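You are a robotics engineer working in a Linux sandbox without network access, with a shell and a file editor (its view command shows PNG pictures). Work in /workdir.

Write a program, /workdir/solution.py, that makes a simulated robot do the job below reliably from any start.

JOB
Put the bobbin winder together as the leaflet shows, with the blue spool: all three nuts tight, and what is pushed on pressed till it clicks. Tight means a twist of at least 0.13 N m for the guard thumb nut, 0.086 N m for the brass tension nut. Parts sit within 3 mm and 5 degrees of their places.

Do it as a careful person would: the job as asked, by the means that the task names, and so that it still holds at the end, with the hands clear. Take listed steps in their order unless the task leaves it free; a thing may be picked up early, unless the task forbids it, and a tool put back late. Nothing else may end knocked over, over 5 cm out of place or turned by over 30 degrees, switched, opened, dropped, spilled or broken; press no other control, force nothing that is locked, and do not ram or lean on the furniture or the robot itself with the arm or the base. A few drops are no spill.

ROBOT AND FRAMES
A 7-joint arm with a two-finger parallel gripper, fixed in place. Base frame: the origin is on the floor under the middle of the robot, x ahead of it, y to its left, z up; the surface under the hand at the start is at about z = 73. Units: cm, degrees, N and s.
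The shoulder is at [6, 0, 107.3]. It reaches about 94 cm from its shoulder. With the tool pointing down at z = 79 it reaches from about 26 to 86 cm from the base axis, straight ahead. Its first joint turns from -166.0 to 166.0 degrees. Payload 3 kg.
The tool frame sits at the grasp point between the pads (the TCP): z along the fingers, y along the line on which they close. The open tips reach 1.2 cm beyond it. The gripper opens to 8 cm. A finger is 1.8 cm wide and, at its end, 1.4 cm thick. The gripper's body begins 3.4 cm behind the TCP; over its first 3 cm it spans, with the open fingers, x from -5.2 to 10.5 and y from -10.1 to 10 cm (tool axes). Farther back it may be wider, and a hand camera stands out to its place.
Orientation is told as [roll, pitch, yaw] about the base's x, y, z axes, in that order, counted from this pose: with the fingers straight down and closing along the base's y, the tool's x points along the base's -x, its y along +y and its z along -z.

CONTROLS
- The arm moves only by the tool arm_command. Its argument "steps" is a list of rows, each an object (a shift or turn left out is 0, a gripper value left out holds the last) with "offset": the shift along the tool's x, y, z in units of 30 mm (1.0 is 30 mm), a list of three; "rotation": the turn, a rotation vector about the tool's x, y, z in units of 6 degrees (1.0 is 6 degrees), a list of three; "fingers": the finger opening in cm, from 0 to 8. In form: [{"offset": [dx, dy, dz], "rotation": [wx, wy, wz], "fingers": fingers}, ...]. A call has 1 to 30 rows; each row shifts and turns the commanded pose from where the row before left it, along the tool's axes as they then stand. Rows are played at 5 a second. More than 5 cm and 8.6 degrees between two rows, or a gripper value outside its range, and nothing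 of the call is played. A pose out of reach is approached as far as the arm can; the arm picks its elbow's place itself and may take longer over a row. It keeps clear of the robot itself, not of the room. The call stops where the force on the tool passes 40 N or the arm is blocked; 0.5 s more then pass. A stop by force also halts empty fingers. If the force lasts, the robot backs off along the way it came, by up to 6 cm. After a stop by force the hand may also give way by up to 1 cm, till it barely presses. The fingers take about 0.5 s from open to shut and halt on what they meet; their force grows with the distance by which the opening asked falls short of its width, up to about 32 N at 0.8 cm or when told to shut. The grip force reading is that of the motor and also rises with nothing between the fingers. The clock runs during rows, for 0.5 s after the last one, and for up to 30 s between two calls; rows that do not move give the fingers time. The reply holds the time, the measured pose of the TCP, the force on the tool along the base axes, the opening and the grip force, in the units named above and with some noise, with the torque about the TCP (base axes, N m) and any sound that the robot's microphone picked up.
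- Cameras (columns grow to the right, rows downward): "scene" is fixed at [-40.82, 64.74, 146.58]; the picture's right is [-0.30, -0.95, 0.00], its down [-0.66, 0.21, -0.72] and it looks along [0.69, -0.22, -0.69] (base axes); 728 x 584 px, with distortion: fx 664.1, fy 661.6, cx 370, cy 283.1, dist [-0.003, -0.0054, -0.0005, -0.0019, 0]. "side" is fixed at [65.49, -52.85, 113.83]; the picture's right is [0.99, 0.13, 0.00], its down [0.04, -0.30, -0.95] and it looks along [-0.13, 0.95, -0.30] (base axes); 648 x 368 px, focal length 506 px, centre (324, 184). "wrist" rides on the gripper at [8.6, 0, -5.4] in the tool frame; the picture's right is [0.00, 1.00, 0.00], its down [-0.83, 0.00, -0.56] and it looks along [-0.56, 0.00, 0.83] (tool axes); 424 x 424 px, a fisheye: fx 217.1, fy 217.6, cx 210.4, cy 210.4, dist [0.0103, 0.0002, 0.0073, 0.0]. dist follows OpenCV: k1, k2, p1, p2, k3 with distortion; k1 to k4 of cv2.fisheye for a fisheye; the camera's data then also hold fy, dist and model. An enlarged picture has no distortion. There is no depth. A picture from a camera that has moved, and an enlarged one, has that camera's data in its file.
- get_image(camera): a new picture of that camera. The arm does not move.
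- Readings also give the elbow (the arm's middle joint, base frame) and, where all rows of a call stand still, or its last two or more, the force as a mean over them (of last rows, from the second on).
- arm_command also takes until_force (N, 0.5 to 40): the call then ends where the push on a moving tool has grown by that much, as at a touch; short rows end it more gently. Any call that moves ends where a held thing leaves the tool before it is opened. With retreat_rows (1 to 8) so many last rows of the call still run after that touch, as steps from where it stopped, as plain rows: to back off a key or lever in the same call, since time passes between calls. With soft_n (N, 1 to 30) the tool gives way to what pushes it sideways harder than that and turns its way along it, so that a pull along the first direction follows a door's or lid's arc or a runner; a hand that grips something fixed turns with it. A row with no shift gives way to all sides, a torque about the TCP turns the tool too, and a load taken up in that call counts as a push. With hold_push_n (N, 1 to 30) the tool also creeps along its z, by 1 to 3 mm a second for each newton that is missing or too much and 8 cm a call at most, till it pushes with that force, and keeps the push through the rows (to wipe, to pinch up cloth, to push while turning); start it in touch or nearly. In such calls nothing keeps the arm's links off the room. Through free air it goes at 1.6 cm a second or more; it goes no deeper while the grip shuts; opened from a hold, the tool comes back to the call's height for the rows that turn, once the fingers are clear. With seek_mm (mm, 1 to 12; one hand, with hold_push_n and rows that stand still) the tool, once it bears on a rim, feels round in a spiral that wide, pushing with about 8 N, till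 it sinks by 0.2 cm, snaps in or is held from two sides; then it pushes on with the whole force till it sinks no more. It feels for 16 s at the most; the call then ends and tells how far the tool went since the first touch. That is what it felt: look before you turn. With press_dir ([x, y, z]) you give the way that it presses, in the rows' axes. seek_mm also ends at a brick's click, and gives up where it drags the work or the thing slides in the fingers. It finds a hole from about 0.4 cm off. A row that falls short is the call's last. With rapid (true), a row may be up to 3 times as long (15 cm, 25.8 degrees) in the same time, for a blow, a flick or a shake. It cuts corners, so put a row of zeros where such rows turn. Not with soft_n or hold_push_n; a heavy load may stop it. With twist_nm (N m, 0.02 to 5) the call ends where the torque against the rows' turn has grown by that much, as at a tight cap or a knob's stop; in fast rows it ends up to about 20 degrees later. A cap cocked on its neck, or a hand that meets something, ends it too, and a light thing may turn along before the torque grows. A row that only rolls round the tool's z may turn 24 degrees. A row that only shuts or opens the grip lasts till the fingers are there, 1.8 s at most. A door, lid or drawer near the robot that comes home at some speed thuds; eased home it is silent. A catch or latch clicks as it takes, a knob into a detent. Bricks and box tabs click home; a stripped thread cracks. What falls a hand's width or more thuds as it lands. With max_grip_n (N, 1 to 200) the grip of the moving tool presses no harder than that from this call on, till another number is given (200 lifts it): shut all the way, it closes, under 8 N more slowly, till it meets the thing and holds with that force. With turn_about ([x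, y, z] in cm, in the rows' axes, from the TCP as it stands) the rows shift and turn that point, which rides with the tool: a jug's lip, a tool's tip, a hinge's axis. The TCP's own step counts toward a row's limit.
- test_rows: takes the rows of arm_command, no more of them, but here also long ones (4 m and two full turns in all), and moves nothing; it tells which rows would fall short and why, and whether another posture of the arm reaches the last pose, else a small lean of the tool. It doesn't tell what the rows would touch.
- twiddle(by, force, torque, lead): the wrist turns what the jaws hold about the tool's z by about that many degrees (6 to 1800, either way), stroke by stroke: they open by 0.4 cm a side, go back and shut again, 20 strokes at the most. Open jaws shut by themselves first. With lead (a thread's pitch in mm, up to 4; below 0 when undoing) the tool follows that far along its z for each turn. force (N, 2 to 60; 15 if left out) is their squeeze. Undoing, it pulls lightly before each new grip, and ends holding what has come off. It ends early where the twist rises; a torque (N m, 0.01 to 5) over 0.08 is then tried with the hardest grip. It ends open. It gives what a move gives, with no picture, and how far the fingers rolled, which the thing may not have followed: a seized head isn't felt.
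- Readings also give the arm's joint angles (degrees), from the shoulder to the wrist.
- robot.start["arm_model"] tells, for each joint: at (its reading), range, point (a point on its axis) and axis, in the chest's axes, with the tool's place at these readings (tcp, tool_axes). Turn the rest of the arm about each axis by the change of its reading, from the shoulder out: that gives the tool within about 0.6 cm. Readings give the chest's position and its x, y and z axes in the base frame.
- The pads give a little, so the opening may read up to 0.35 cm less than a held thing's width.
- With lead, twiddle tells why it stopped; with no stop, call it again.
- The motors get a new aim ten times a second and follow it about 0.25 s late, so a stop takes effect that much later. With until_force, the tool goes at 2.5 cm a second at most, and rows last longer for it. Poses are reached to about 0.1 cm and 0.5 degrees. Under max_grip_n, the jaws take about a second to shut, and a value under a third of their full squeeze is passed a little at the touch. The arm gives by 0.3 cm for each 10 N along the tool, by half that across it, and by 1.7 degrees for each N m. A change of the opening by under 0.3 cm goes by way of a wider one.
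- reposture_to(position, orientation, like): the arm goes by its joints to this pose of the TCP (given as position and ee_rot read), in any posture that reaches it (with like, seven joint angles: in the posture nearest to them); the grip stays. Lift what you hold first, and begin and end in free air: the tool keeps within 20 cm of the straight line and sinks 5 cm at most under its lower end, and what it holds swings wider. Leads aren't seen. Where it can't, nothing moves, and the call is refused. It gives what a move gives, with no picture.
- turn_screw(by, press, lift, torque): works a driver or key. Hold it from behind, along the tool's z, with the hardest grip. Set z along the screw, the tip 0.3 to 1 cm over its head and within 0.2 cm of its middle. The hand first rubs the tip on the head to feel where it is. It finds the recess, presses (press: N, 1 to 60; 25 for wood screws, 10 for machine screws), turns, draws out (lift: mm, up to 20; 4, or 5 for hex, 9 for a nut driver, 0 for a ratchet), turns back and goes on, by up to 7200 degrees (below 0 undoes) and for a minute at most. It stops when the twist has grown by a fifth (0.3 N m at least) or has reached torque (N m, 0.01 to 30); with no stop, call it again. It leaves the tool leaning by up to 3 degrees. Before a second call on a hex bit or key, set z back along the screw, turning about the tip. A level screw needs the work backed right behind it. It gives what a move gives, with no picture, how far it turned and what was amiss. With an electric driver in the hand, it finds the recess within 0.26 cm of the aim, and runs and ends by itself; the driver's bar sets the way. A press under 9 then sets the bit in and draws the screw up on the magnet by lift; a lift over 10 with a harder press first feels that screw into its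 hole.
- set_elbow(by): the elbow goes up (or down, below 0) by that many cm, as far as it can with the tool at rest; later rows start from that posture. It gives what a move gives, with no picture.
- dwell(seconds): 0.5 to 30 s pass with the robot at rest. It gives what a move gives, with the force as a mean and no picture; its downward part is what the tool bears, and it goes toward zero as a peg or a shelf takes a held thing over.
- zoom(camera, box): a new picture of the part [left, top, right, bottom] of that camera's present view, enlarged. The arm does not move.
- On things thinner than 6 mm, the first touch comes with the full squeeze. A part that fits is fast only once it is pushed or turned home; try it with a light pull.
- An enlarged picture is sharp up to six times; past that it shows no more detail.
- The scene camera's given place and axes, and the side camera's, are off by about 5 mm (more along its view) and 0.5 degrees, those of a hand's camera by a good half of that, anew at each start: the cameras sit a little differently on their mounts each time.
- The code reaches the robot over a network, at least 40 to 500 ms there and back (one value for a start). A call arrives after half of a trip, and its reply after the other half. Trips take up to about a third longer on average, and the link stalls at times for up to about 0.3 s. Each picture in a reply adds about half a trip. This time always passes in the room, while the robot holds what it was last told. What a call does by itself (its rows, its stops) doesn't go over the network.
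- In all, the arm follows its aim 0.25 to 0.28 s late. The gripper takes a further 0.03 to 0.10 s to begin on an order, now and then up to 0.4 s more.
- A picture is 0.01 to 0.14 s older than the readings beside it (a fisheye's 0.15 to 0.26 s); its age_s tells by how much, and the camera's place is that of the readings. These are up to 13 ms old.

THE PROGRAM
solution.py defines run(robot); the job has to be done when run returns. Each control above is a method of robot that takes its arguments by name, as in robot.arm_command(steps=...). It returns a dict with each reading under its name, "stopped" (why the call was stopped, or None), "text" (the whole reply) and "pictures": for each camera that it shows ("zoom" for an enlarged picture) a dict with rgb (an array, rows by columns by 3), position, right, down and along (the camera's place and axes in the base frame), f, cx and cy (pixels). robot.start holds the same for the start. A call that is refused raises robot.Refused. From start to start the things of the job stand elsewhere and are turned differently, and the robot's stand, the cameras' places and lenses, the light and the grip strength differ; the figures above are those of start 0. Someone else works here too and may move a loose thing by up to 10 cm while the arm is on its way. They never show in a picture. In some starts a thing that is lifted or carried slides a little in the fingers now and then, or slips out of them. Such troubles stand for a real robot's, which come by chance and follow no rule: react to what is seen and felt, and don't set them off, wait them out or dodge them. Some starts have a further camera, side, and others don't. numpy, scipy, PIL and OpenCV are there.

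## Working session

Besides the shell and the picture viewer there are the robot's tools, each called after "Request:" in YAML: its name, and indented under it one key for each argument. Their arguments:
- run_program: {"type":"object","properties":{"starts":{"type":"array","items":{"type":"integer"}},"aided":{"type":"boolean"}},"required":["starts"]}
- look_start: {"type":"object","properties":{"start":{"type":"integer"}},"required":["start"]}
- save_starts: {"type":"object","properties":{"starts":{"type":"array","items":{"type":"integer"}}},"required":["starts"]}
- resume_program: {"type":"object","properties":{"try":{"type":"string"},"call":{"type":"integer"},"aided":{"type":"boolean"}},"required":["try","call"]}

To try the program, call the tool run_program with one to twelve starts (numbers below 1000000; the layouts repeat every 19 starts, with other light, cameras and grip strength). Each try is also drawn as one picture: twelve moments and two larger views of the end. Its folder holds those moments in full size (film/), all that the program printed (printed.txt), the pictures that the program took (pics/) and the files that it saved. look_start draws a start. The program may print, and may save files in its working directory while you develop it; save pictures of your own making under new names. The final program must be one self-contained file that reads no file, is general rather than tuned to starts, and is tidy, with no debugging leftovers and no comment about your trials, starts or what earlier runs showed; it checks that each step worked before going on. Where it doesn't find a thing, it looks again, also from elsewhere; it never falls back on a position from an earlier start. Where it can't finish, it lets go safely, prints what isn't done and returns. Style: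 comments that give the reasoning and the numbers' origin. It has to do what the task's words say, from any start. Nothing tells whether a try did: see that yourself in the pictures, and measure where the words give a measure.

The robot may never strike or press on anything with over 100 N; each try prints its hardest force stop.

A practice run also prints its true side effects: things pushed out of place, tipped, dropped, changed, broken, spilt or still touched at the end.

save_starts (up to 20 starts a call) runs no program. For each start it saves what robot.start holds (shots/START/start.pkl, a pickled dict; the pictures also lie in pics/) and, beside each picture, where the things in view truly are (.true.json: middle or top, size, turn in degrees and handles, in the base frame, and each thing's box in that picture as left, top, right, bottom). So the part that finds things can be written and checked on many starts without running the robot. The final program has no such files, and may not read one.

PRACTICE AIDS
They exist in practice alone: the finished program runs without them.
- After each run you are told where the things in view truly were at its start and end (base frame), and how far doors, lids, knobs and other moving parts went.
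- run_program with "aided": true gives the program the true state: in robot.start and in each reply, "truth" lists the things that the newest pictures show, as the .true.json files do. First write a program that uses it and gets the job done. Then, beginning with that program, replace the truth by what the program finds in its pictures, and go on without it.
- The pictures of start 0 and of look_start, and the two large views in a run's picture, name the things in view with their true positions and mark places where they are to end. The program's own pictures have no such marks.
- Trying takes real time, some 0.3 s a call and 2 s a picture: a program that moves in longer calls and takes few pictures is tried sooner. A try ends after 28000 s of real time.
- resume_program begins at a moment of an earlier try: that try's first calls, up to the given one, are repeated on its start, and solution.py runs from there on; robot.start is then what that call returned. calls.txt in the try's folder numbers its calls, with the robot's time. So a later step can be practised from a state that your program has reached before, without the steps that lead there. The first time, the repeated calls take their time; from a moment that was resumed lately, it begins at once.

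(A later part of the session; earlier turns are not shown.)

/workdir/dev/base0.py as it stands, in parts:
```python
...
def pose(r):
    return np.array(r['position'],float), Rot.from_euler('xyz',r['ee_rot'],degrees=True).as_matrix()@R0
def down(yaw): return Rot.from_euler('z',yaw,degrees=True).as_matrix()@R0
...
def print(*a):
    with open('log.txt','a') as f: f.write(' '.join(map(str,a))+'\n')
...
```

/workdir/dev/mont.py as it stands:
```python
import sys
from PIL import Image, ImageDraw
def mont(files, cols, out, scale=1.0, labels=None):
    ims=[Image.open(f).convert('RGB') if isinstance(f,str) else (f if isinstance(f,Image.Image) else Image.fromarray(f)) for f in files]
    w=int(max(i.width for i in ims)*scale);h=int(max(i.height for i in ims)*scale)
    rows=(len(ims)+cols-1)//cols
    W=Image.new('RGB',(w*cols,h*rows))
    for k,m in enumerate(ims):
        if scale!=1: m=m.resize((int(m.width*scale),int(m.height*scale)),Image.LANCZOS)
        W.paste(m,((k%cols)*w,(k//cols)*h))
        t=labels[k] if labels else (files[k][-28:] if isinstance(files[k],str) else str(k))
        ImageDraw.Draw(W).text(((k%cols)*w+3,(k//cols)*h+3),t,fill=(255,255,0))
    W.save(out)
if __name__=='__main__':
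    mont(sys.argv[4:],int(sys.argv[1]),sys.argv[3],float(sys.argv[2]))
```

View /tmp/a.png

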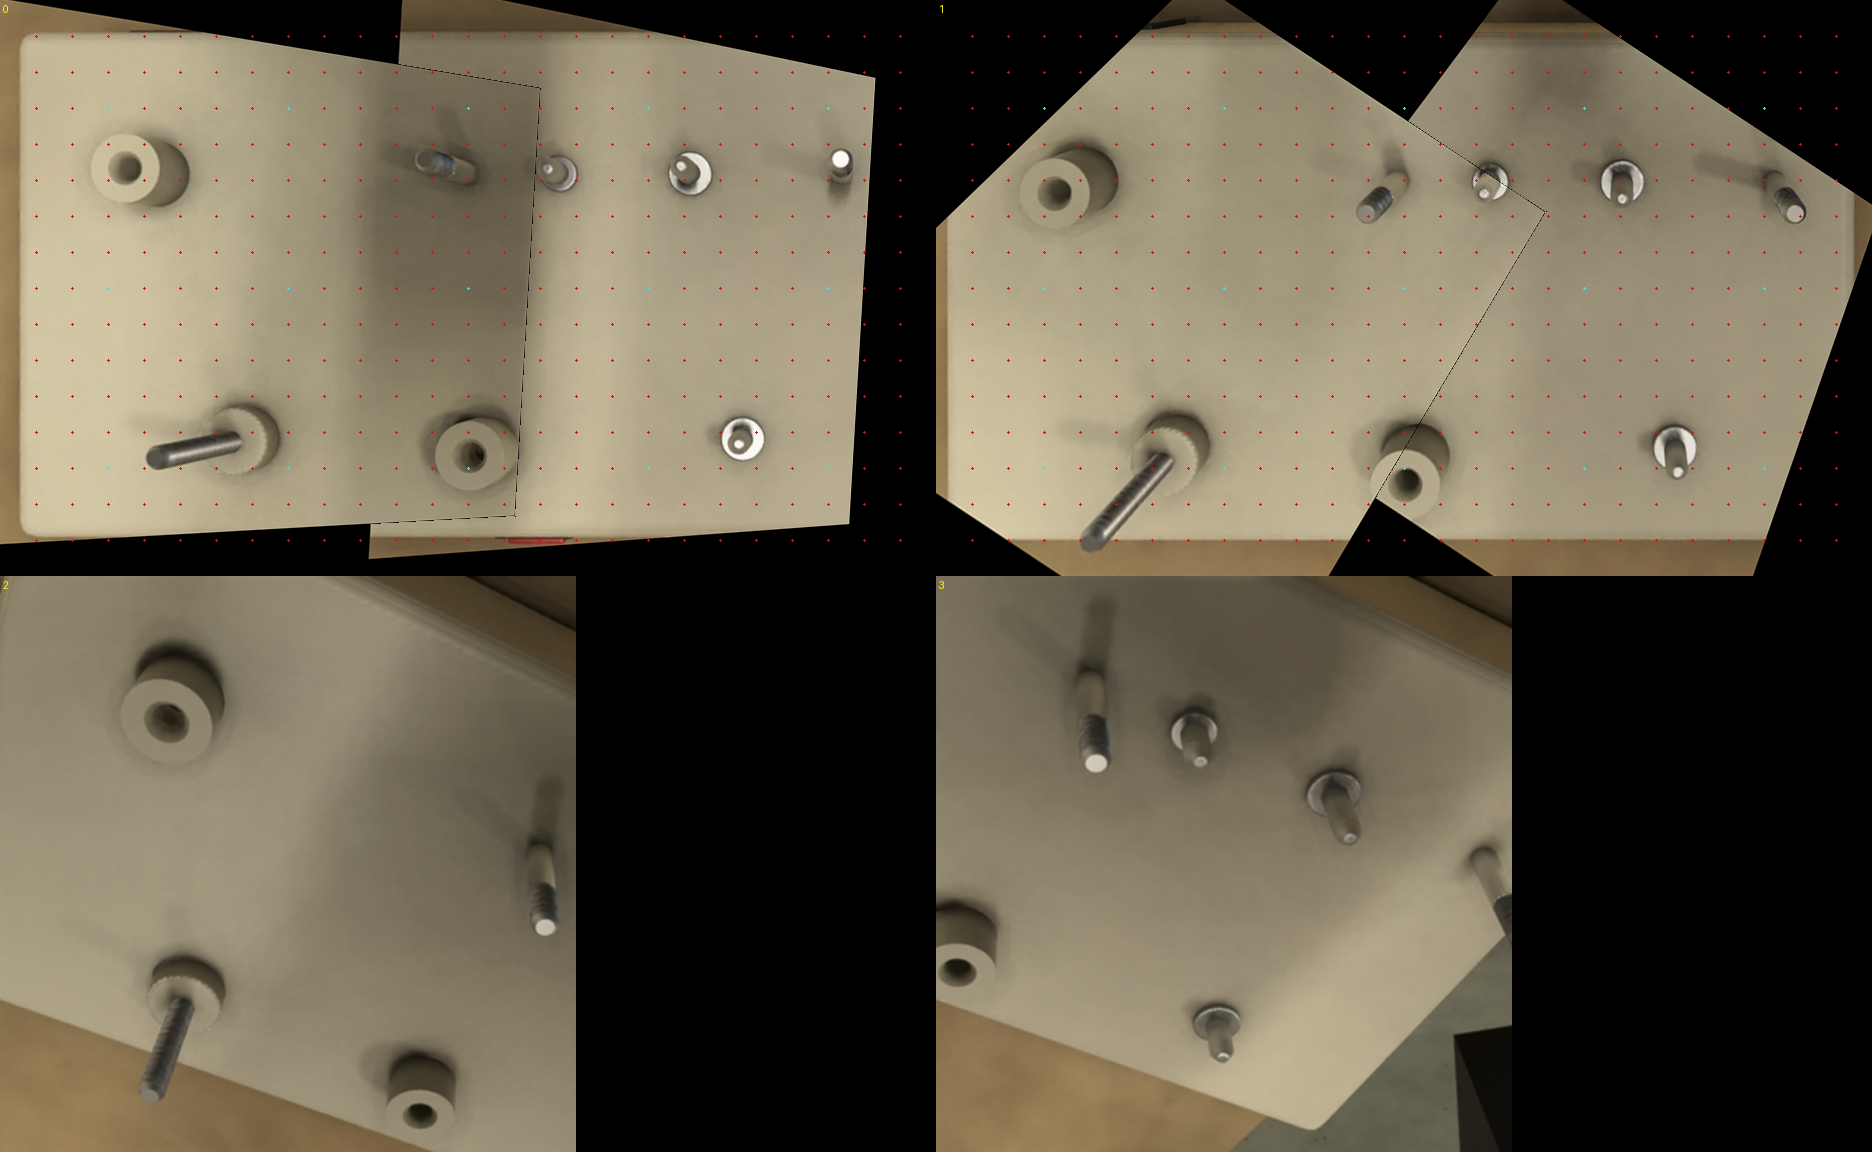

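```bash
mkdir -p /workdir/src; cd /workdir; cat > src/a_geometry.py <<'E'
import itertools

import cv2
import numpy as np
from scipy.spatial.transform import Rotation

cv2.setNumThreads(1)

# ----------------------------------------------------------------------------------------------
# Geometry. Lengths are in cm and angles in degrees throughout.
# ----------------------------------------------------------------------------------------------

X, Y, Z = np.eye(3)
SHOULDER = np.array([6.0, 0.0, 107.3])
TOOL_DOWN = np.diag([-1.0, 1.0, -1.0])      # the tool's axes at roll = pitch = yaw = 0


def norm(v):
    return float(np.linalg.norm(v))


def unit(v):
    return np.asarray(v, float) / max(norm(v), 1e-12)


def flat(v):
    return np.asarray(v, float) * (1, 1, 0)


def heading(angle):
    return np.array([np.cos(np.radians(angle)), np.sin(np.radians(angle)), 0.0])


def bearing(v):
    return float(np.degrees(np.arctan2(v[1], v[0])))


def wrap(angle, middle=0.0, period=360.0):
    return (angle - middle + period / 2) % period - period / 2 + middle


def angle_between(a, b):
    return float(np.degrees(np.arccos(np.clip(unit(a) @ unit(b), -1, 1))))


def cross(a, b):
    """np.cross along the last axis, without its overhead."""
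    return a[..., [1, 2, 0]] * b[..., [2, 0, 1]] - a[..., [2, 0, 1]] * b[..., [1, 2, 0]]


def turn(vector):
    """The rotation matrix of a rotation vector."""
    return cv2.Rodrigues(np.radians(np.asarray(vector, float)))[0]


def turn_vector(matrix):
    return Rotation.from_matrix(matrix).as_rotvec(degrees=True)


def swing(a, b):
    """The shortest rotation that takes direction a to direction b."""
    axis = cross(unit(a), unit(b))
    if norm(axis) < 1e-9:
        axis = cross(unit(a), X if abs(unit(a)[0]) < 0.9 else Y)
    return turn(unit(axis) * angle_between(a, b))


def azimuth(point):
    """The direction in which a point lies from the shoulder."""
    return bearing(point - SHOULDER)


def radius(point):
    return norm(flat(point - SHOULDER))


class Pose:
    """A place p and axes R; pose * pose chains two frames and pose(points) carries points out."""

    def __init__(self, p=(0, 0, 0), R=np.eye(3)):
        self.p, self.R = np.array(p, float), np.array(R, float)

    def __call__(self, points):
        return np.asarray(points, float) @ self.R.T + self.p

    def __mul__(self, other):
        return Pose(self(other.p), self.R @ other.R)

    def local(self, points):
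        return (np.asarray(points, float) - self.p) @ self.R

    def inverse(self):
        return Pose(-self.p @ self.R, self.R.T)

    def shifted(self, by):
        return Pose(self.p + by, self.R)

    def turned(self, vector, about=None):
        """This pose turned by a rotation vector (outer axes) about a point, by default its own."""
        about, R = self.p if about is None else about, turn(vector)
        return Pose(about + R @ (self.p - about), R @ self.R)

    @property
    def axis(self):
        return self.R[:, 2]

    @property
    def tilt(self):
        return angle_between(self.axis, Z)

    @property
    def yaw(self):
        return bearing(self.R[:, 0])


def standing(p, yaw=0.0):
    return Pose(p, turn(Z * yaw))


E
cat > src/b_shapes.py <<'E'
class Shape:
    """A thing's form in its own frame, z up: round pieces, boxes and the holes in their faces.

    pieces: (x, y, bottom, top, radius at the bottom, radius at the top)
    boxes:  (x, y, bottom, top, half length, half width)
    holes:  (x, y, z, radius, +1 in an upper face or -1 in a lower one)
    wires:  (points, tangents) of further lines that show in a picture
    """

    def __init__(self, pieces=(), boxes=(), holes=(), wires=(), spacing=0.16):
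        self.pieces = np.array(pieces, float).reshape(-1, 6)
        self.boxes = np.array(boxes, float).reshape(-1, 6)
        self.holes = np.array(holes, float).reshape(-1, 5)
        solids = np.vstack([self.pieces, self.boxes])
        self.bottom, self.top = solids[:, 2].min(), solids[:, 3].max()
        self.radius = max([np.hypot(x, y) + max(a, b) for x, y, _, _, a, b in self.pieces]
                          + [np.hypot(abs(x) + a, abs(y) + b) for x, y, _, _, a, b in self.boxes])
        self.middle = Z * (self.bottom + self.top) / 2
        self.size = float(np.hypot(self.radius, (self.top - self.bottom) / 2))

        rims = {(x, y, z, r) for x, y, z0, z1, r0, r1 in self.pieces for z, r in ((z0, r0), (z1, r1))}
        lines = [(*circle(*rim, spacing), 0) for rim in sorted(rims)]
        lines += [(*circle(x, y, z, r, spacing / 2), side) for x, y, z, r, side in self.holes]
        lines += [(*box_edges(*box, 3 * spacing), 0) for box in self.boxes]
        lines += [(points, tangents, 0) for points, tangents in wires]
        self.points = np.vstack([line[0] for line in lines])
        self.tangents = np.vstack([line[1] for line in lines])
        self.sides = np.concatenate([np.full(len(line[0]), line[2]) for line in lines])

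        # The flanks' outlines depend on the eye, so only their heights and radii are laid out here.
        flanks = []
        for x, y, z0, z1, r0, r1 in self.pieces:
            count = int((z1 - z0) / spacing)
            flanks += [(x, y, z0 + s * (z1 - z0), r0 + s * (r1 - r0), (r1 - r0) / (z1 - z0), side)
                       for s in (np.arange(count) + 0.5) / max(count, 1) for side in (-1, 1)]
        self.flanks = np.array(flanks).reshape(-1, 6)

    def edges(self, eye):
        """Points and tangents of the lines that an eye (in this frame) sees."""
        x, y, z, r, slope, side = self.flanks.T
        dx, dy = eye[0] - x, eye[1] - y
        grazing = (r + slope * (eye[2] - z)) / np.maximum(np.hypot(dx, dy), 1e-6)
        a = np.arctan2(dy, dx) + side * np.arccos(np.clip(grazing, -1, 1))
        outline = np.stack([x + r * np.cos(a), y + r * np.sin(a), z], 1)
        along = np.stack([slope * np.cos(a), slope * np.sin(a), np.ones_like(a)], 1)
        keep = np.abs(grazing) < 1
        facing = self.sides * (eye[2] - self.points[:, 2]) >= 0
        points = np.vstack([self.points[facing], outline[keep]])
        tangents = np.vstack([self.tangents[facing], along[keep]])
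        seen = ~self.hides(points, eye)
        return points[seen], tangents[seen]

    def hides(self, points, eye, grow=-0.012):
        """Which points this shape hides from the eye; shrunk a little, it spares its own surface."""
        ray = eye - points
        ray = np.where(np.abs(ray) < 1e-9, 1e-9, ray)
        hidden = np.zeros(len(points), bool)

        def slab(k, low, high):
            a, b = (low - points[:, k:k + 1]) / ray[:, k:k + 1], (high - points[:, k:k + 1]) / ray[:, k:k + 1]
            return np.minimum(a, b), np.maximum(a, b)

        if len(self.pieces):
            x, y, z0, z1, r0, r1 = self.pieces.T
            enter, leave = slab(2, z0 - grow / 4, z1 + grow / 4)
            enter, leave = np.maximum(enter, 0), np.minimum(leave, 1)
            dx, dy, u, v = points[:, :1] - x, points[:, 1:2] - y, ray[:, :1], ray[:, 1:2]
            t = np.clip(-(dx * u + dy * v) / (u * u + v * v), enter, leave)
            r = r0 + (r1 - r0) * np.clip((points[:, 2:] + t * ray[:, 2:] - z0) / (z1 - z0), 0, 1)
            hidden |= ((enter < leave) & (np.hypot(dx + t * u, dy + t * v) < r + grow)).any(1)
        if len(self.boxes):
            x, y, z0, z1, a, b = self.boxes.T
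            spans = [slab(0, x - a - grow, x + a + grow), slab(1, y - b - grow, y + b + grow),
                     slab(2, z0 - grow, z1 + grow)]
            enter = np.maximum(np.max([s[0] for s in spans], 0), 0)
            hidden |= (enter < np.minimum(np.min([s[1] for s in spans], 0), 1)).any(1)
        return hidden

    def distance(self, points):
        """How far points (in this frame) are outside the shape; below 0 inside it."""
        px, py, pz = (points[..., k, None] for k in range(3))
        nearest = np.full(points.shape[:-1], np.inf)
        if len(self.pieces):
            x, y, z0, z1, r0, r1 = self.pieces.T
            out = [np.hypot(px - x, py - y) - np.maximum(r0, r1), np.maximum(z0 - pz, pz - z1)]
            nearest = np.minimum(nearest, corner_distance(out).min(-1))
        if len(self.boxes):
            x, y, z0, z1, a, b = self.boxes.T
            out = [np.abs(px - x) - a, np.abs(py - y) - b, np.maximum(z0 - pz, pz - z1)]
            nearest = np.minimum(nearest, corner_distance(out).min(-1))
        return nearest

    def lowest(self, pose):
        """The height of the shape's lowest point at a pose."""
        return float(pose(self.points)[:, 2].min())


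def corner_distance(outside):
    """The distance from a solid, given how far a point is outside each of its square faces."""
    worst = np.maximum.reduce(outside)
    return np.where(worst > 0, np.sqrt(sum(np.maximum(d, 0) ** 2 for d in outside)), worst)


def circle(x, y, z, r, spacing):
    a = np.linspace(0, 2 * np.pi, max(10, int(2 * np.pi * r / spacing)), endpoint=False)
    return (np.stack([x + r * np.cos(a), y + r * np.sin(a), np.full_like(a, z)], 1),
            np.stack([-np.sin(a), np.cos(a), np.zeros_like(a)], 1))


def box_edges(x, y, z0, z1, a, b, spacing):
    middle, half = np.array([x, y, (z0 + z1) / 2]), np.array([a, b, (z1 - z0) / 2])
    points, tangents = [], []
    for k, s, t in itertools.product(range(3), (-1, 1), (-1, 1)):
        count = max(1, int(2 * half[k] / spacing))
        edge = np.tile(np.roll([0.0, s, t], k), (count, 1))
        edge[:, k] = (2 * np.arange(count) + 1) / count - 1
        points.append(middle + edge * half)
        tangents.append(np.tile(np.eye(3)[k], (count, 1)))
    return np.vstack(points), np.vstack(tangents)


def lathe(*steps, at=(0.0, 0.0), start=0.0):
    """Round pieces stacked on each other; a step is (top, radius) or (top, radius, top radius)."""
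    tops = [start] + [step[0] for step in steps]
    return [(*at, bottom, step[0], step[1], step[-1]) for bottom, step in zip(tops, steps)]


def bore(r, bottom, top):
    return [(0, 0, top, r, 1), (0, 0, bottom, r, -1)]


E
cat > src/c_vision.py <<'E'
# ----------------------------------------------------------------------------------------------
# Fitting shapes to the edges in the wrist camera's pictures.
# ----------------------------------------------------------------------------------------------

class Lens:
    """The wrist camera on its mount. `error` is how it truly sits, relative to its given place."""

    def __init__(self, picture, tool):
        self.data = {key: picture[key] for key in ('f', 'fy', 'cx', 'cy', 'dist')}
        self.side = picture['rgb'].shape[0]
        self.given = tool.inverse() * camera_pose(picture)
        self.error = Pose()

    @property
    def mount(self):
        return self.given * self.error

    def box(self, point, half):
        """The zoom box that shows `half` cm round a point given in the camera's frame."""
        rim = (point[:2] + half * np.array([(-1, 0), (0, -1), (1, 0), (0, 1)])) / max(point[2], 1.0)
        c = self.data
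        matrix = np.array([[c['f'], 0, c['cx']], [0, c['fy'], c['cy']], [0, 0, 1]])
        uv = cv2.fisheye.distortPoints(rim[None], matrix, np.asarray(c['dist'], float))[0]
        low = np.clip(np.round([uv[0, 0], uv[1, 1]]), 0, self.side - 24)
        high = np.clip(np.round([uv[2, 0], uv[3, 1]]), low + 24, self.side)
        return [int(v) for v in (*low, *high)]


def camera_pose(picture):
    axes = np.stack([picture['right'], picture['down'], picture['along']], 1)
    u, _, v = np.linalg.svd(axes)
    return Pose(picture['position'], u @ v)


class View:
    """An enlarged wrist picture, which has no distortion, and where it was taken from."""

    def __init__(self, picture, lens, gap):
        self.rgb, self.lens, self.gap = picture['rgb'], lens, gap
        self.f, self.centre = picture['f'], np.array([picture['cx'], picture['cy']]) - PIXEL_MIDDLE
        self.given = camera_pose(picture)
        self.tool = self.given * lens.given.inverse()
        self.blockers = []          # (shape, pose) of what is known to stand in the way
        self._smooth = None

    @property
    def camera(self):
        return self.given * self.lens.error

    @property
    def smooth(self):
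        if self._smooth is None:
            self._smooth = cv2.GaussianBlur(self.rgb.astype(np.float32), (0, 0), 0.7)
        return self._smooth

    def project(self, points):
        q = self.camera.local(points)
        return self.centre + self.f * q[..., :2] / np.maximum(q[..., 2:], 0.1)

    def rays(self, uv):
        q = (np.asarray(uv, float) - self.centre) / self.f
        return np.concatenate([q, np.ones_like(q[..., :1])], -1) @ self.camera.R.T

    def on_plane(self, uv, z):
        rays, eye = self.rays(uv), self.camera.p
        return eye + rays * (z - eye[2]) / np.minimum(rays[..., 2:], -1e-3)

    def scale(self, point):
        """Pixels to the cm at a point."""
        return self.f / max(self.camera.local(point)[2], 0.1)

    def inside(self, uv, margin=2):
        return ((uv >= margin) & (uv <= np.array(self.rgb.shape[1::-1]) - 1 - margin)).all(-1)

    def blocked(self, points, skip=None):
        """Which points the fingers, or a known thing other than `skip`, hide."""
        eye = self.camera.p
        hidden = finger_shape(self.gap).hides(self.tool.local(points), self.tool.local(eye), 0.03)
        for shape, pose in self.blockers:
            if shape is not skip:
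                hidden |= shape.hides(pose.local(points), pose.local(eye), -0.03)
        return hidden

    def colours(self, uv):
        uv = np.asarray(uv, np.float32).reshape(len(uv), -1, 2)
        return cv2.remap(self.smooth, uv, None, cv2.INTER_LINEAR, borderMode=cv2.BORDER_REPLICATE)

    def outline(self, shape, pose):
        """The shape's visible edge points: in space, in the picture, and their normals there."""
        points, tangents = shape.edges(pose.local(self.camera.p))
        points, tangents = pose(points), tangents @ pose.R.T
        uv = self.project(points)
        along = self.project(points + 0.01 * tangents) - uv
        length = np.linalg.norm(along, axis=1)
        # A line that points at the camera has no direction in the picture.
        keep = self.inside(uv) & (length > 0.002 * self.scale(pose.p))
        keep[keep] = ~self.blocked(points[keep], shape)
        normals = along[keep][:, ::-1] * (1, -1) / length[keep, None]
        return points[keep], uv[keep], normals

    def edge_offsets(self, uv, normals, reach):
        """For each point, the offset along its normal to the likeliest edge, and that edge's
        strength from 0 to 1."""
        steps = np.arange(-int(np.ceil(reach)) - 2, int(np.ceil(reach)) + 3)
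        line = uv[:, None] + steps[:, None] * normals[:, None]
        aside = 1.5 * normals[:, None, ::-1] * (1, -1)
        profile = (self.colours(line - aside) + self.colours(line) + self.colours(line + aside)) / 3
        slope = (profile[:, 2:] - profile[:, :-2]) / 2 / (profile.mean(1, keepdims=True) + DARK)
        contrast = np.linalg.norm(slope @ CONTRAST.T, axis=2)
        before, here, after = contrast[:, :-2], contrast[:, 1:-1], contrast[:, 2:]
        strength = here ** 2 / (here ** 2 + FAINT ** 2) * ((here >= before) & (here > after))
        liking = np.sqrt(here) * strength * np.exp(-0.5 * (steps[2:-2] / reach) ** 2 * 2)
        rows, best = np.arange(len(uv)), liking.argmax(1)
        a, b, c = before[rows, best], here[rows, best], after[rows, best]
        return steps[2:-2][best] + np.clip((a - c) / (2 * (a - 2 * b + c) - 1e-9), -0.5, 0.5), strength[rows, best]


PIXEL_MIDDLE = 0.0
DARK = 10.0         # grey levels added before dividing by brightness, so that grain in the dark isn't an edge
FAINT = 0.015       # the relative change per pixel of an edge that counts half; wood grain stays below it
# Brightness and two colour differences; colour counts double because shadows hardly change it.
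CONTRAST = np.array([[0.33, 0.34, 0.33], [1.4, -1.4, 0.0], [0.0, -1.2, 1.2]], np.float32)


def edge_equations(view, shape, pose, reach):
    """One equation for each edge point: gradient . shift of the point = offset, with a weight."""
    points, uv, normals = view.outline(shape, pose)
    if not len(points):
        return np.zeros((0, 3)), np.zeros((0, 3)), np.zeros(0), np.zeros(0)
    offsets, strength = view.edge_offsets(uv, normals, reach)
    camera = view.camera
    q = camera.local(points)
    gradient = np.column_stack([normals, -(normals * q[:, :2]).sum(1) / q[:, 2]]) * view.f / q[:, 2:]
    return points, gradient @ camera.R.T, offsets, strength


def robust_step(jacobian, offsets, strength, scale, stiffness, pull):
    """Least squares that shrugs off stray edges; `stiffness` ties the step to `pull`."""
    step = np.zeros(jacobian.shape[1])
    for tolerance in (2 * scale, scale, scale):
        weight = strength / (1 + ((offsets - jacobian @ step) / tolerance) ** 2) ** 2
        weighted = jacobian.T * weight / max(scale, 1.0) ** 2
        step = np.linalg.solve(weighted @ jacobian + np.diag(stiffness), weighted @ offsets + stiffness * pull)
    return step


FREE = (1.0, 1.0, 1.0, 20.0, 20.0, 20.0)        # how far a fit may go: shifts and turns, in base axes
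UPRIGHT = (1.0, 1.0, 1.0, 1e-3, 1e-3, 20.0)
RESTING = (1.0, 1.0, 1e-4, 1e-3, 1e-3, 20.0)


def fit(views, shape, pose, freedom=FREE, reach=0.2):
    """The pose near the given one at which the shape's edges lie on the pictures' edges."""
    start, stiffness = pose, 1 / np.square(freedom)
    pixels = reach * max(view.scale(pose.p) for view in views)
    for width in [*np.geomspace(max(pixels, 2.5), 2.5, 5), 2.0]:
        parts = [edge_equations(view, shape, pose, width) for view in views]
        points, gradient, offsets, strength = (np.concatenate(part) for part in zip(*parts))
        middle = pose(shape.middle)
        jacobian = np.hstack([gradient, np.radians(cross(points - middle, gradient))])
        pull = np.concatenate([start(shape.middle) - middle, turn_vector(start.R @ pose.R.T)])
        step = robust_step(jacobian, offsets, strength, width / 3, stiffness, pull)
        pose = pose.turned(step[3:], middle).shifted(step[:3])
    return pose


def agreement(views, shape, pose):
    """The share of the shape's edges that the pictures bear out, and how many were in sight."""
    parts = [edge_equations(view, shape, pose, 2.0)[2:] for view in views]
    offsets, strength = (np.concatenate(part) for part in zip(*parts))
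    return float((strength * np.exp(-0.5 * (offsets / 1.2) ** 2)).sum() / max(len(offsets), 1)), len(offsets)


def calibrate(views, shape, pose, reaches):
    """Fits an upright shape and the camera's error on its mount together. The views have to differ
    in the hand's turn and lean, since only that tells the one from the other."""
    lens = views[0].lens
    stiffness = 1 / np.square([2, 2, 2, 1e-3, 1e-3, 20, 0.3, 0.3, 0.3, 0.4, 0.4, 0.4])
    for reach in reaches:
        rows = []
        for view in views:
            width = max(reach * view.scale(pose.p), 2.0)
            points, gradient, offsets, strength = edge_equations(view, shape, pose, width)
            camera = view.camera
            jacobian = np.hstack([gradient, np.radians(cross(points - pose.p, gradient)), -gradient @ camera.R,
                                  -np.radians(cross(points - camera.p, gradient)) @ camera.R])
            rows.append((jacobian * 2 / width, offsets * 2 / width, strength))
        pull = np.concatenate([np.zeros(6), -lens.error.p, -turn_vector(lens.error.R)])
        step = robust_step(*(np.concatenate(part) for part in zip(*rows)), 0.7, stiffness, pull)
        pose = pose.turned(step[3:6]).shifted(step[:3])
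        lens.error = lens.error * Pose(step[6:9], turn(step[9:]))
    return pose


def finger_shape(gap, known={}):
    """The two fingers at an opening, in the tool's frame."""
    gap = round(gap, 2)
    if gap not in known:
        # The task's 1.8 cm by 1.4 cm at the end; the thicker part behind it as the side camera shows it.
        steps = [(0.0, 1.45, -0.95, 0.95, 0.9), (1.1, 2.1, -1.7, -0.95, 0.95), (1.3, 2.65, -3.8, -1.7, 1.05)]
        known[gap] = Shape(boxes=[(0, side * (gap + a + b) / 2, z0, z1, half, (b - a) / 2)
                                  for a, b, z0, z1, half in steps for side in (-1, 1)], spacing=1.0)
    return known[gap]


E
cat > dev/lib.py <<'E'
import glob,pickle,sys,os
for _f in sorted(glob.glob('/workdir/src/*.py')): exec(compile(open(_f).read(),_f,'exec'))
sys.path.insert(0,'/workdir/dev')
from mont import mont
def tool_of(r): return Pose(r['position'],Rotation.from_euler('xyz',r['ee_rot'],degrees=True).as_matrix()@TOOL_DOWN)
def old_views(run,start):
    st=pickle.load(open(f'/workdir/shots/{start}/start.pkl','rb'))
    lens=Lens(st['pictures']['wrist'],tool_of(st))
    S=pickle.load(open(f'/workdir/runs/{run}/shots.pkl','rb'))
    return {s['name']:View(s,lens,8.0) for s in S if s['name']!='fish'},lens,S[0].get('truth')
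def draw(view,items,k=2,crop=None):
    im=cv2.resize(view.rgb,None,fx=k,fy=k,interpolation=cv2.INTER_CUBIC)
    for shape,pose in items:
        _,uv,n=view.outline(shape,pose)
        for u in uv: cv2.circle(im,(int(round(((u[0]+.5)*k-.5)*4)),int(round(((u[1]+.5)*k-.5)*4))),3,(0,255,0),-1,cv2.LINE_AA,2)
    if crop is not None:
        c=(view.project(crop[0])*k).astype(int);h=int(crop[1]*view.scale(crop[0])*k)
        im=cv2.copyMakeBorder(im,h,h,h,h,cv2.BORDER_CONSTANT);c=np.clip(c,0,im.shape[0]-2*h-1)
        im=cv2.resize(im[c[1]:c[1]+2*h,c[0]:c[0]+2*h],(crop[2],crop[2]),interpolation=cv2.INTER_AREA)
    return im
np.set_printoptions(precision=3,suppress=True,linewidth=160)
E
cat > /tmp/g.py <<'E'
exec(open('/workdir/dev/lib.py').read())
import time
F=dict(pinboss=((-8.8,3.0),[(1.3,.9)]),s1=((-.2,3.),[(3.0,.3)]),s2=((10.2,3.),[(3.0,.3)]),pul=((2.3,3.),[(.2,.5),(1.2,.3),(1.4,.3,.15)]),wh=((6.,3.),[(.2,.6),(1.5,.3),(1.7,.3,.15)]),
 ten=((-6.3,-4.3),[(.8,.9),(4.2,.3)]),post=((.2,-4.5),[(1.3,.9)]),knob=((7.5,-4.3),[(.2,.6),(1.2,.3),(1.4,.3,.15)]))
def mk(F,keys=None):
    return Shape(sum([lathe(*s,at=a) for k,(a,s) in F.items() if not keys or k in keys],[]),holes=[(*F[k][0],F[k][1][0][0],.36,1) for k in('pinboss','post') if not keys or k in keys])
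for run,st in (('007_start2',2),('007_start16',16),('007_start0',0)):
    V,lens,T=old_views(run,st)
    vs=[v for n,v in V.items() if n[:5] in('bodyL','bodyR')]
    pose=standing([*T[0]['centre'][:2],77],T[0]['yaw']);sh=mk(F);t=time.time()
    pose=calibrate(vs,sh,pose,[.5,.5,.4,.3,.3,.2,.2,.1,.1,.05,.05,.03,.03])
    print(run,time.time()-t,pose.p,pose.yaw,lens.error.p,turn_vector(lens.error.R),agreement(vs,sh,pose))
    for k in F:
        s=Shape(lathe(*F[k][1]),holes=[(0,0,1.3,.36,1)] if k in('pinboss','post') else [],spacing=.08)
        p=fit(vs,s,pose*Pose([*F[k][0],0]),UPRIGHT,.15)
        print('  ',k,pose.local(p.p),agreement(vs,s,p))
    if st==2: mont([draw(V[n],[(sh,pose)]) for n in('bodyL2','bodyR2','bodyL1','bodyR1')],2,'/tmp/a.png')
E
python3 /tmp/g.py
```

```text
007_start2 1.6287870407104492 [36.872 32.618 76.987] -129.62116343140246 [-0.073 -0.358  0.135] [-0.411  0.408 -0.035] (0.5260068885104486, 6144)
   pinboss [-8.788  3.035  0.046] (0.5256343527557489, 1564)
   s1 [-0.218  2.999  0.006] (0.6549734378837262, 1763)
   s2 [10.117  2.982 -0.009] (0.6708498353451657, 763)
   pul [2.332 2.995 0.037] (0.6703759356634964, 1274)
   wh [5.942 2.984 0.059] (0.7048497668133404, 1197)
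   ten [-6.291 -4.297 -0.023] (0.649236515645517, 1913)
   post [ 0.285 -4.614  0.017] (0.5606361532578223, 2596)
   knob [ 7.377 -4.324 -0.005] (0.6638153141997069, 1108)
007_start16 0.4349863529205322 [32.557 46.7   77.221] -53.24543930039287 [-0.176  0.19  -0.619] [ 0.743 -0.422 -0.307] (0.5676420752602708, 5968)
   pinboss [-8.792  2.999 -0.003] (0.596216912752388, 1562)
   s1 [-0.208  2.986  0.014] (0.7552407520009764, 1568)
   s2 [10.051  2.951  0.056] (0.6572862649562875, 809)
   pul [2.331 2.992 0.063] (0.6863088853248307, 1375)
   wh [5.928 2.985 0.085] (0.6811297219720416, 1195)
   ten [-6.299 -4.271 -0.001] (0.6604042441342114, 1915)
   post [ 0.273 -4.576  0.097] (0.6275714886577641, 2160)
   knob [ 7.352 -4.305  0.073] (0.6458703909636888, 1149)
007_start0 0.4191744327545166 [46.513 45.946 77.058] -30.867124657578398 [-0.357 -0.125 -0.409] [-0.318  0.745  0.064] (0.5517942106500792, 6433)
   pinboss [-8.79   3.002  0.013] (0.5693825441411041, 1512)
   s1 [-0.207  2.994 -0.092] (0.6508986040629852, 1755)
   s2 [10.142  2.989  0.035] (0.6655899223982046, 874)
   pul [ 2.329  3.003 -0.016] (0.6120918453104923, 1606)
   wh [5.951 2.994 0.048] (0.6756686584765608, 1493)
   ten [-6.303 -4.278  0.005] (0.6208569863226534, 1918)
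   post [ 0.28  -4.591  0.034] (0.5810288958623528, 2495)
   knob [ 7.359 -4.298  0.034] (0.6608202116713919, 1203)
```

View /tmp/a.png

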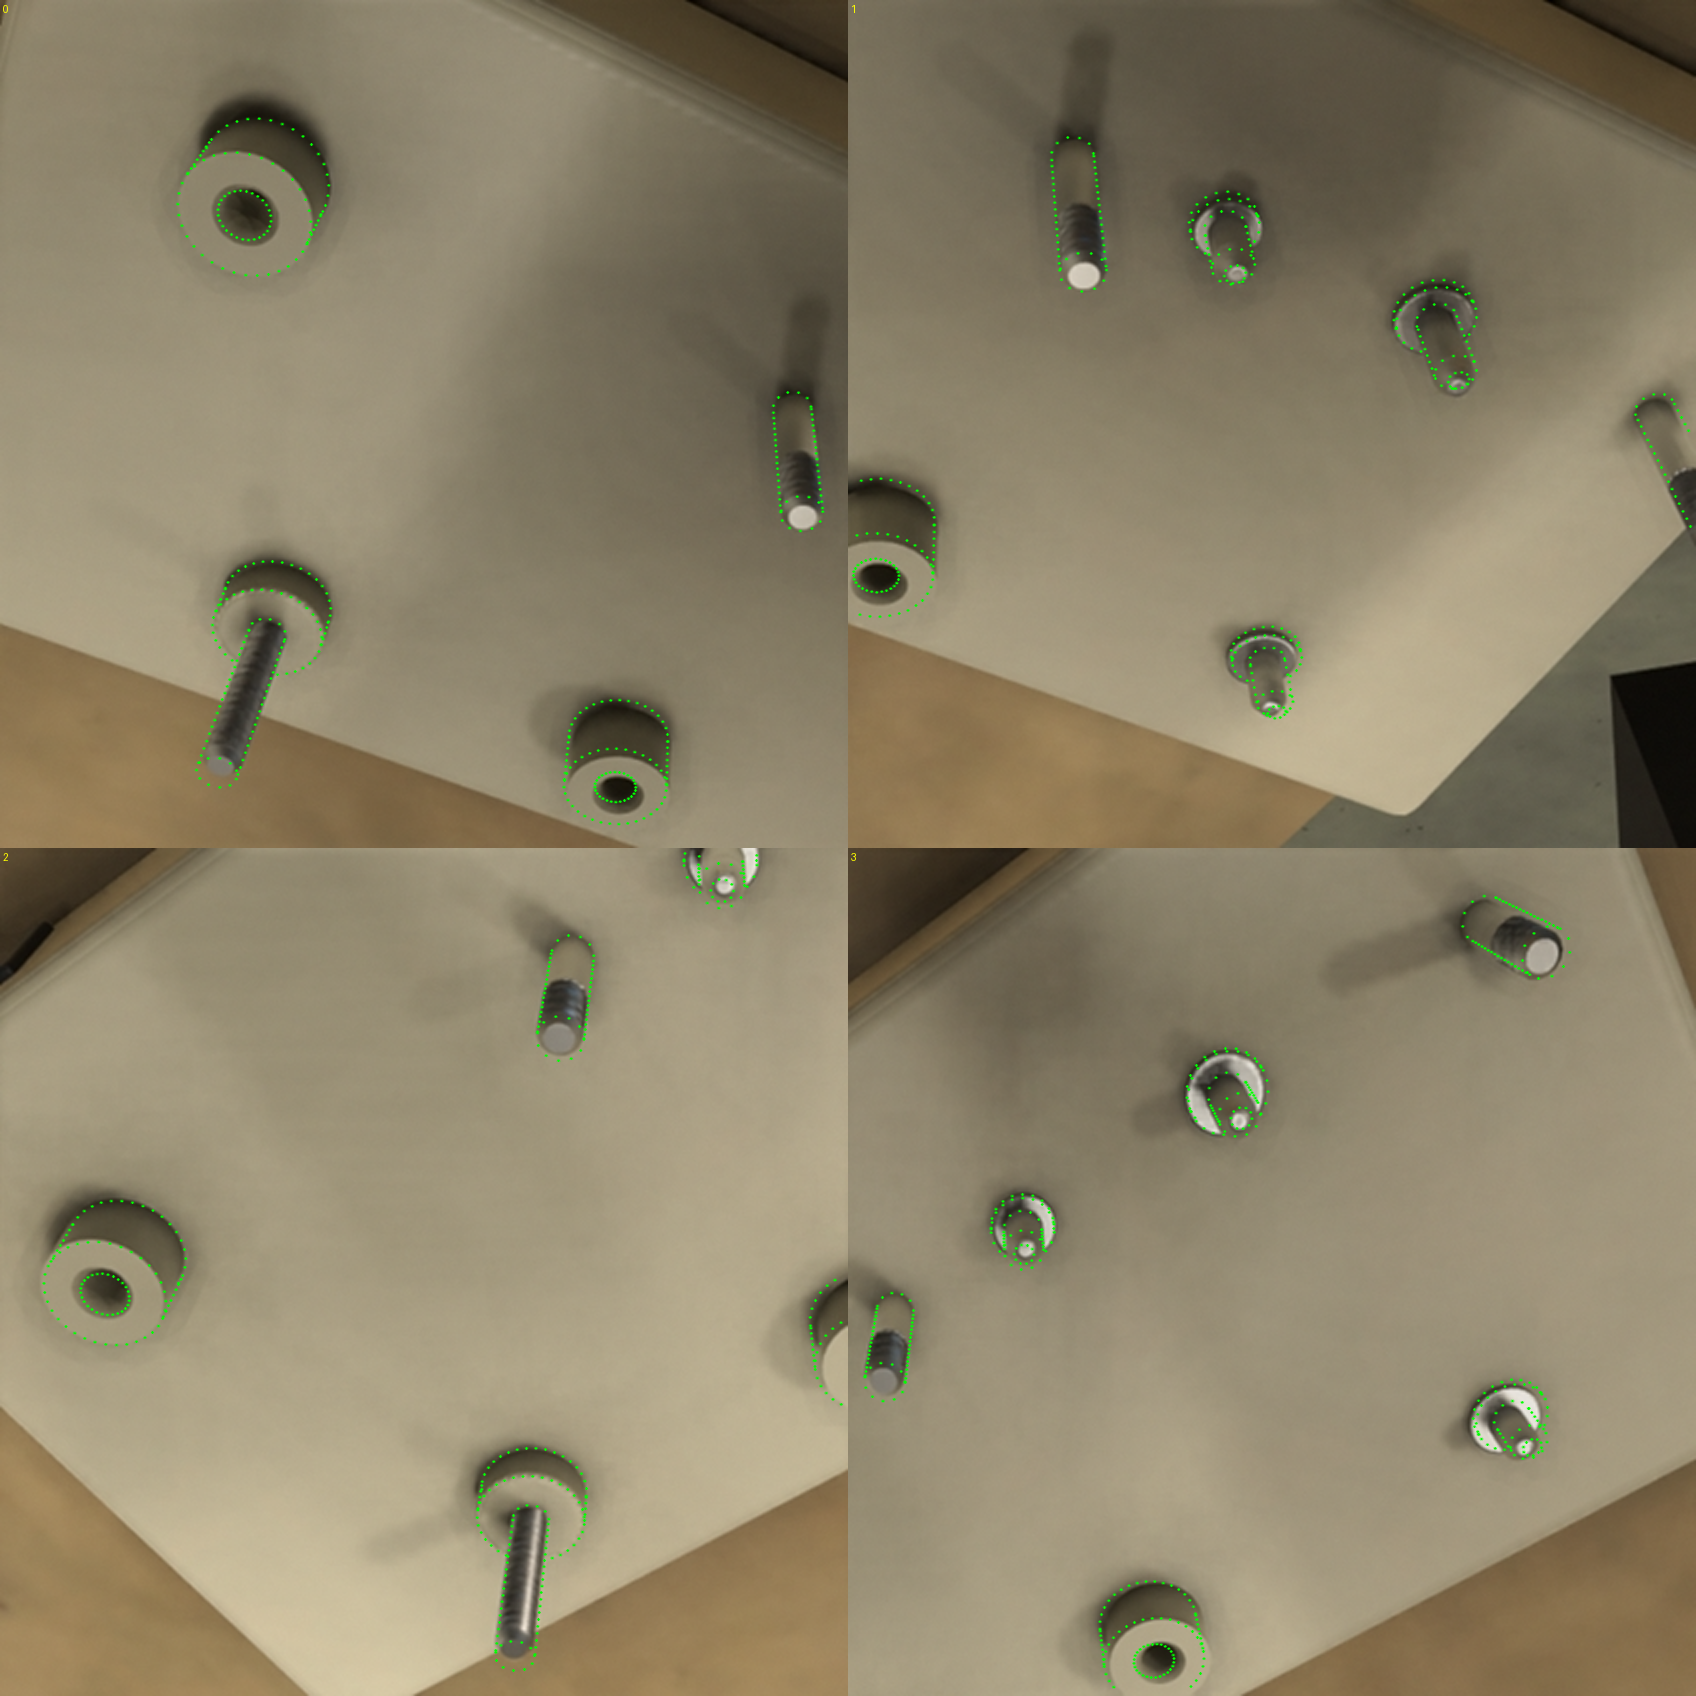

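```bash
cd /workdir; cat > src/e_arm.py <<'E'
# ----------------------------------------------------------------------------------------------
# Moving the arm.
# ----------------------------------------------------------------------------------------------

ROW_SHIFT, ROW_TURN = 4.5, 8.0      # a little under the 5 cm and 8.6 degrees that a row may have
ROWS_A_CALL = 30
# Joint 7 ends at -209 and 119 degrees and reads about azimuth - yaw, so the hand's yaw counted
# from the arm's direction (its twist) can run from -119 to 209; this keeps clear of both ends.
TWIST_RANGE = (-105.0, 195.0)


class Stuck(Exception):
    """An attempt didn't work; the message says why."""


def hand_pose(p, yaw, lean=0.0):
    """The tool pointing down at a yaw; `lean` swings the fingers away from the camera's side."""
    return Pose(p, turn(Z * yaw) @ TOOL_DOWN @ turn(-Y * lean))


def twist_and_tilt(tool):
    """A tool's orientation as its twist and the rotation vector of its tilt, both from the arm's direction."""
    R = turn(-Z * azimuth(tool.p)) @ tool.R
    tilt = swing(-Z, R[:, 2])
    return wrap(bearing(-(tilt.T @ R)[:, 0]), np.mean(TWIST_RANGE)), turn_vector(tilt)


def within_reach(tool):
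    """A quick guess at whether the arm can hold a pose; test_rows has the last word."""
    twist, _ = twist_and_tilt(tool)
    # From robot.start['arm_model']: joint 7 is 21 cm behind the TCP and 8.8 cm from the wrist's
    # middle, which gets 72 cm from the shoulder with the elbow straight.
    back = tool.p - 21.0 * tool.axis - SHOULDER
    along = back @ tool.axis
    stretch = np.hypot(along, norm(back - along * tool.axis) - 8.8)
    return TWIST_RANGE[0] <= twist <= TWIST_RANGE[1] and 27.0 < stretch < STRETCH


STRETCH = 71.3


def straight(a, b, step=ROW_SHIFT, turn_step=ROW_TURN):
    """Poses along the straight way from a to b, without a."""
    w = turn_vector(b.R @ a.R.T)
    count = int(max(norm(b.p - a.p) / step, norm(w) / turn_step)) + 1
    return [Pose(a.p + s * (b.p - a.p), turn(s * w) @ a.R) for s in np.arange(1, count + 1) / count]


def arc(a, b):
    """Poses from a to b round the robot, turning the hand the way that joint 7 allows."""
    ends = [np.array([azimuth(t.p), radius(t.p), t.p[2], twist, *tilt])
            for t in (a, b) for twist, tilt in [twist_and_tilt(t)]]
    ends[1][0] = wrap(ends[1][0], ends[0][0])

    def at(s):
        direction, r, z, twist, *tilt = ends[0] + s * (ends[1] - ends[0])
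        return Pose(flat(SHOULDER) + r * heading(direction) + z * Z,
                    turn(Z * direction) @ turn(tilt) @ turn(Z * twist) @ TOOL_DOWN)

    probes = [at(s) for s in np.linspace(0, 1, 13)]
    longest = max(max(norm(v.p - u.p) / ROW_SHIFT, norm(turn_vector(v.R @ u.R.T)) / ROW_TURN)
                  for u, v in zip(probes, probes[1:]))
    count = int(12 * longest) + 1
    return [at(s) for s in np.arange(1, count + 1) / count]


def rows_along(start, poses):
    rows = []
    for before, after in zip([start, *poses], poses):
        rows.append({'offset': (before.local(after.p) / 3).tolist(),
                     'rotation': (turn_vector(before.R.T @ after.R) / 6).tolist()})
    return rows


def tool_pose(reading):
    return Pose(reading['position'],
                Rotation.from_euler('xyz', reading['ee_rot'], degrees=True).as_matrix() @ TOOL_DOWN)


class Arm:
    """The robot's controls in terms of poses, with the newest readings."""

    def __init__(self, robot):
        self.robot, self.reading = robot, robot.start
        self.lens = Lens(robot.start['pictures']['wrist'], self.tool)
        self.opening = self.gap

    @property
    def tool(self):
        return tool_pose(self.reading)

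    @property
    def gap(self):
        return self.reading['finger_gap']

    def call(self, control, **arguments):
        self.reading = getattr(self.robot, control)(**arguments)
        return self.reading

    def follow(self, poses, fingers=None, rest=0, **options):
        """Moves through the poses and stands still for `rest` rows. Returns why it stopped, or None."""
        rows = rows_along(self.tool, poses) + [{'offset': [0, 0, 0]} for _ in range(rest)]
        if fingers is not None:
            rows[0]['fingers'] = self.opening = float(np.clip(fingers, 0, 8))
        for first in range(0, len(rows), ROWS_A_CALL):
            if self.call('arm_command', steps=rows[first:first + ROWS_A_CALL], **options)['stopped']:
                break
        return self.reading['stopped']

    def line(self, goal, step=ROW_SHIFT, **options):
        return self.follow(straight(self.tool, goal, step), **options)

    def look(self, point, half):
        """An enlarged wrist picture that shows `half` cm round a point."""
        box = self.lens.box((self.tool * self.lens.mount).local(point), half)
        return View(self.robot.zoom(camera='wrist', box=box)['pictures']['zoom'], self.lens, self.gap)

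    def viewpoint(self, point, yaw, lean, distance, off_axis=0.0):
        """The tool's pose at which the camera sees a point `off_axis` degrees above its picture's middle."""
        camera = hand_pose((0, 0, 0), yaw, lean) * self.lens.mount
        return hand_pose(point - camera(distance * turn(X * off_axis) @ Z), yaw, lean)


E
cat > dev/hooks.py <<'E'


# ---- development hooks (not in the final program) ----
import pickle, time, os, sys
from PIL import Image
np.set_printoptions(precision=2, suppress=True, linewidth=200)
_T0 = time.time()
def log(*a):
    with open('log.txt', 'a') as f: f.write(' '.join(str(round(x, 2)) if isinstance(x, float) else str(x) for x in a) + '\n')
_N = [0]
def _wrap_arm():
    call0, look0, init0 = Arm.call, Arm.look, Arm.__init__
    def init(self, robot):
        init0(self, robot)
        pickle.dump({k: v for k, v in robot.start.items() if k != 'pictures'} | {'pictures': {'wrist': robot.start['pictures'].get('wrist')}}, open('start.pkl', 'wb'))
    def call(self, control, **a):
        r = call0(self, control, **a)
        _N[0] += 1
        known = ('t', 'position', 'ee_rot', 'ft_force', 'wrist_torque', 'finger_gap', 'grip_force', 'joint angles', 'elbow', 'chest', 'joints allow')
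        extra = [l for l in r['text'].split('\n') if not l.startswith(tuple(k + (':' if k not in ('chest', 'joints allow') else '') for k in known))]
        b = {k: (len(v) if k == 'steps' else (round(v, 2) if isinstance(v, float) else v)) for k, v in a.items()}
        f = [s['fingers'] for s in a.get('steps', []) if 'fingers' in s]
        log('   #%d t=%.0f' % (_N[0], r['t']), control.replace('arm_command', 'mv'), b, ('f=%.2f' % f[0]) if f else '', r['position'], r['ee_rot'], 'F', r['ft_force'], 'gap', r['finger_gap'], r['grip_force'], extra or '')
        return r
    def look(self, point, half):
        box = self.lens.box((self.tool * self.lens.mount).local(point), half)
        r = self.robot.zoom(camera='wrist', box=box); p = r['pictures']['zoom']
        _N[0] += 1
        v = View(p, self.lens, self.gap); v.n = _N[0]
        os.makedirs('v', exist_ok=True)
        pickle.dump(dict(p, rgb=cv2.imencode('.png', p['rgb'])[1], gap=self.gap, point=np.array(point), half=half, truth=r.get('truth'), tag=TAG[0],
                         error=(self.lens.error.p, self.lens.error.R), given=(self.lens.given.p, self.lens.given.R)), open('v/%04d.pkl' % _N[0], 'wb'))
        log('   #%d look' % _N[0], TAG[0], np.array(point), half)
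        return v
    Arm.call, Arm.look, Arm.__init__ = call, look, init
TAG = ['']
_wrap_arm()
E
cat > dev/build.sh <<'E'
#!/bin/bash
# usage: build.sh [extra files...]
cd /workdir; cat src/*.py "$@" > solution.py; python3 -m py_compile solution.py && wc -l solution.py
E
chmod +x dev/build.sh
cat >> dev/lib.py <<'E'
def load_view(f,lens=None):
    d=pickle.load(open(f,'rb'));d['rgb']=cv2.imdecode(d['rgb'],1)
    if lens is None:
        lens=Lens.__new__(Lens);lens.given=Pose(*d['given']);lens.error=Pose(*d['error'])
    v=View(d,lens,d['gap']);v.d=d;v.tag=d['tag'];v.n=int(os.path.basename(f)[:4]);return v
def load_run(run):
    fs=sorted(glob.glob(f'/workdir/runs/{run}/v/*.pkl'));lens=load_view(fs[-1]).lens
    return [load_view(f,lens) for f in fs],lens
E
cat > /tmp/e1.py <<'E'
def run(robot):
    arm=Arm(robot);T=robot.start['truth']
    B=standing([*T[0]['centre'][:2],77],T[0]['yaw']);az=azimuth(B.p)
    def go(g):
        t=arm.tool;h=max(t.p[2],g.p[2],90)
        a=Pose([*t.p[:2],h],t.R);b=Pose([*g.p[:2],h],g.R)
        arm.follow(straight(t,a)+arc(a,b)+straight(b,g),rest=5)
    F=[(-8.55,3.0,1.2),(0,3,2),(10.35,3,2),(2.55,3,.7),(6.2,3,.8),(-6.05,-4.3,2.2),(.5,-4.55,1.),(7.6,-4.25,.7)]
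    for dy,lean,dist,off in [(0,0,30,15),(0,25,26,0),(0,-25,24,0),(-90,0,20,0),(-45,-10,20,15),(60,10,20,0),(120,0,20,0),(180,-10,20,10)]:
        go(arm.viewpoint(B.p,az+dy,lean,dist,off))
        for k,f in enumerate(F):
            P=B(f);q=(arm.tool*arm.lens.mount).local(P)
            if dist>22 and k not in(0,2,5,6,7): continue
            TAG[0]='body%d'%k;arm.look(P,3.0)
    things=[(t['name']+str(i),np.array(t['centre']),max(t['size'])*0.7) for i,t in enumerate(T) if i>0]
    felt=[t for t in T if t['name']=='felt pad'][0]
    things+=[('cap',np.array(CAP),2.5),('socket',np.array(SOCK),2.5)]
    things.sort(key=lambda t:azimuth(t[1]))
    for n,c,rad in things:
        if radius(c)>75: continue
        a=azimuth(c)
        for dy,lean in [(0,-10),(0,25),(70,10)]:
            go(arm.viewpoint(c,a+dy,lean,25 if max(rad,0)>4 or lean>20 else 20,0))
            TAG[0]=n;arm.look(c,max(rad,1.9))
CAP=[21.4,62.6,74.5];SOCK=[70.7,17.4,74.5]
E
python3 - <<'E'
import pickle,numpy as np
exec(open('/workdir/dev/lib.py').read())
V,lens,T=old_views('004_start12',12)
print(V['spool_pin15_0'].on_plane([251,343],75.2),V['spool_pin15_1'].on_plane([256,245],75.2), V['thread_guide_post13_1'].on_plane([111,412],75.2))
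E
```

```text
[20.678 61.739 75.2  ] [20.695 61.894 75.2  ] [71.662 16.993 75.2  ]
```

```bash
cd /workdir; sed -i 's/^CAP=.*/CAP=[20.7,61.8,74.5];SOCK=[71.6,17.0,74.5]/' /tmp/e1.py; dev/build.sh dev/hooks.py /tmp/e1.py
```

```text
640 solution.py
```

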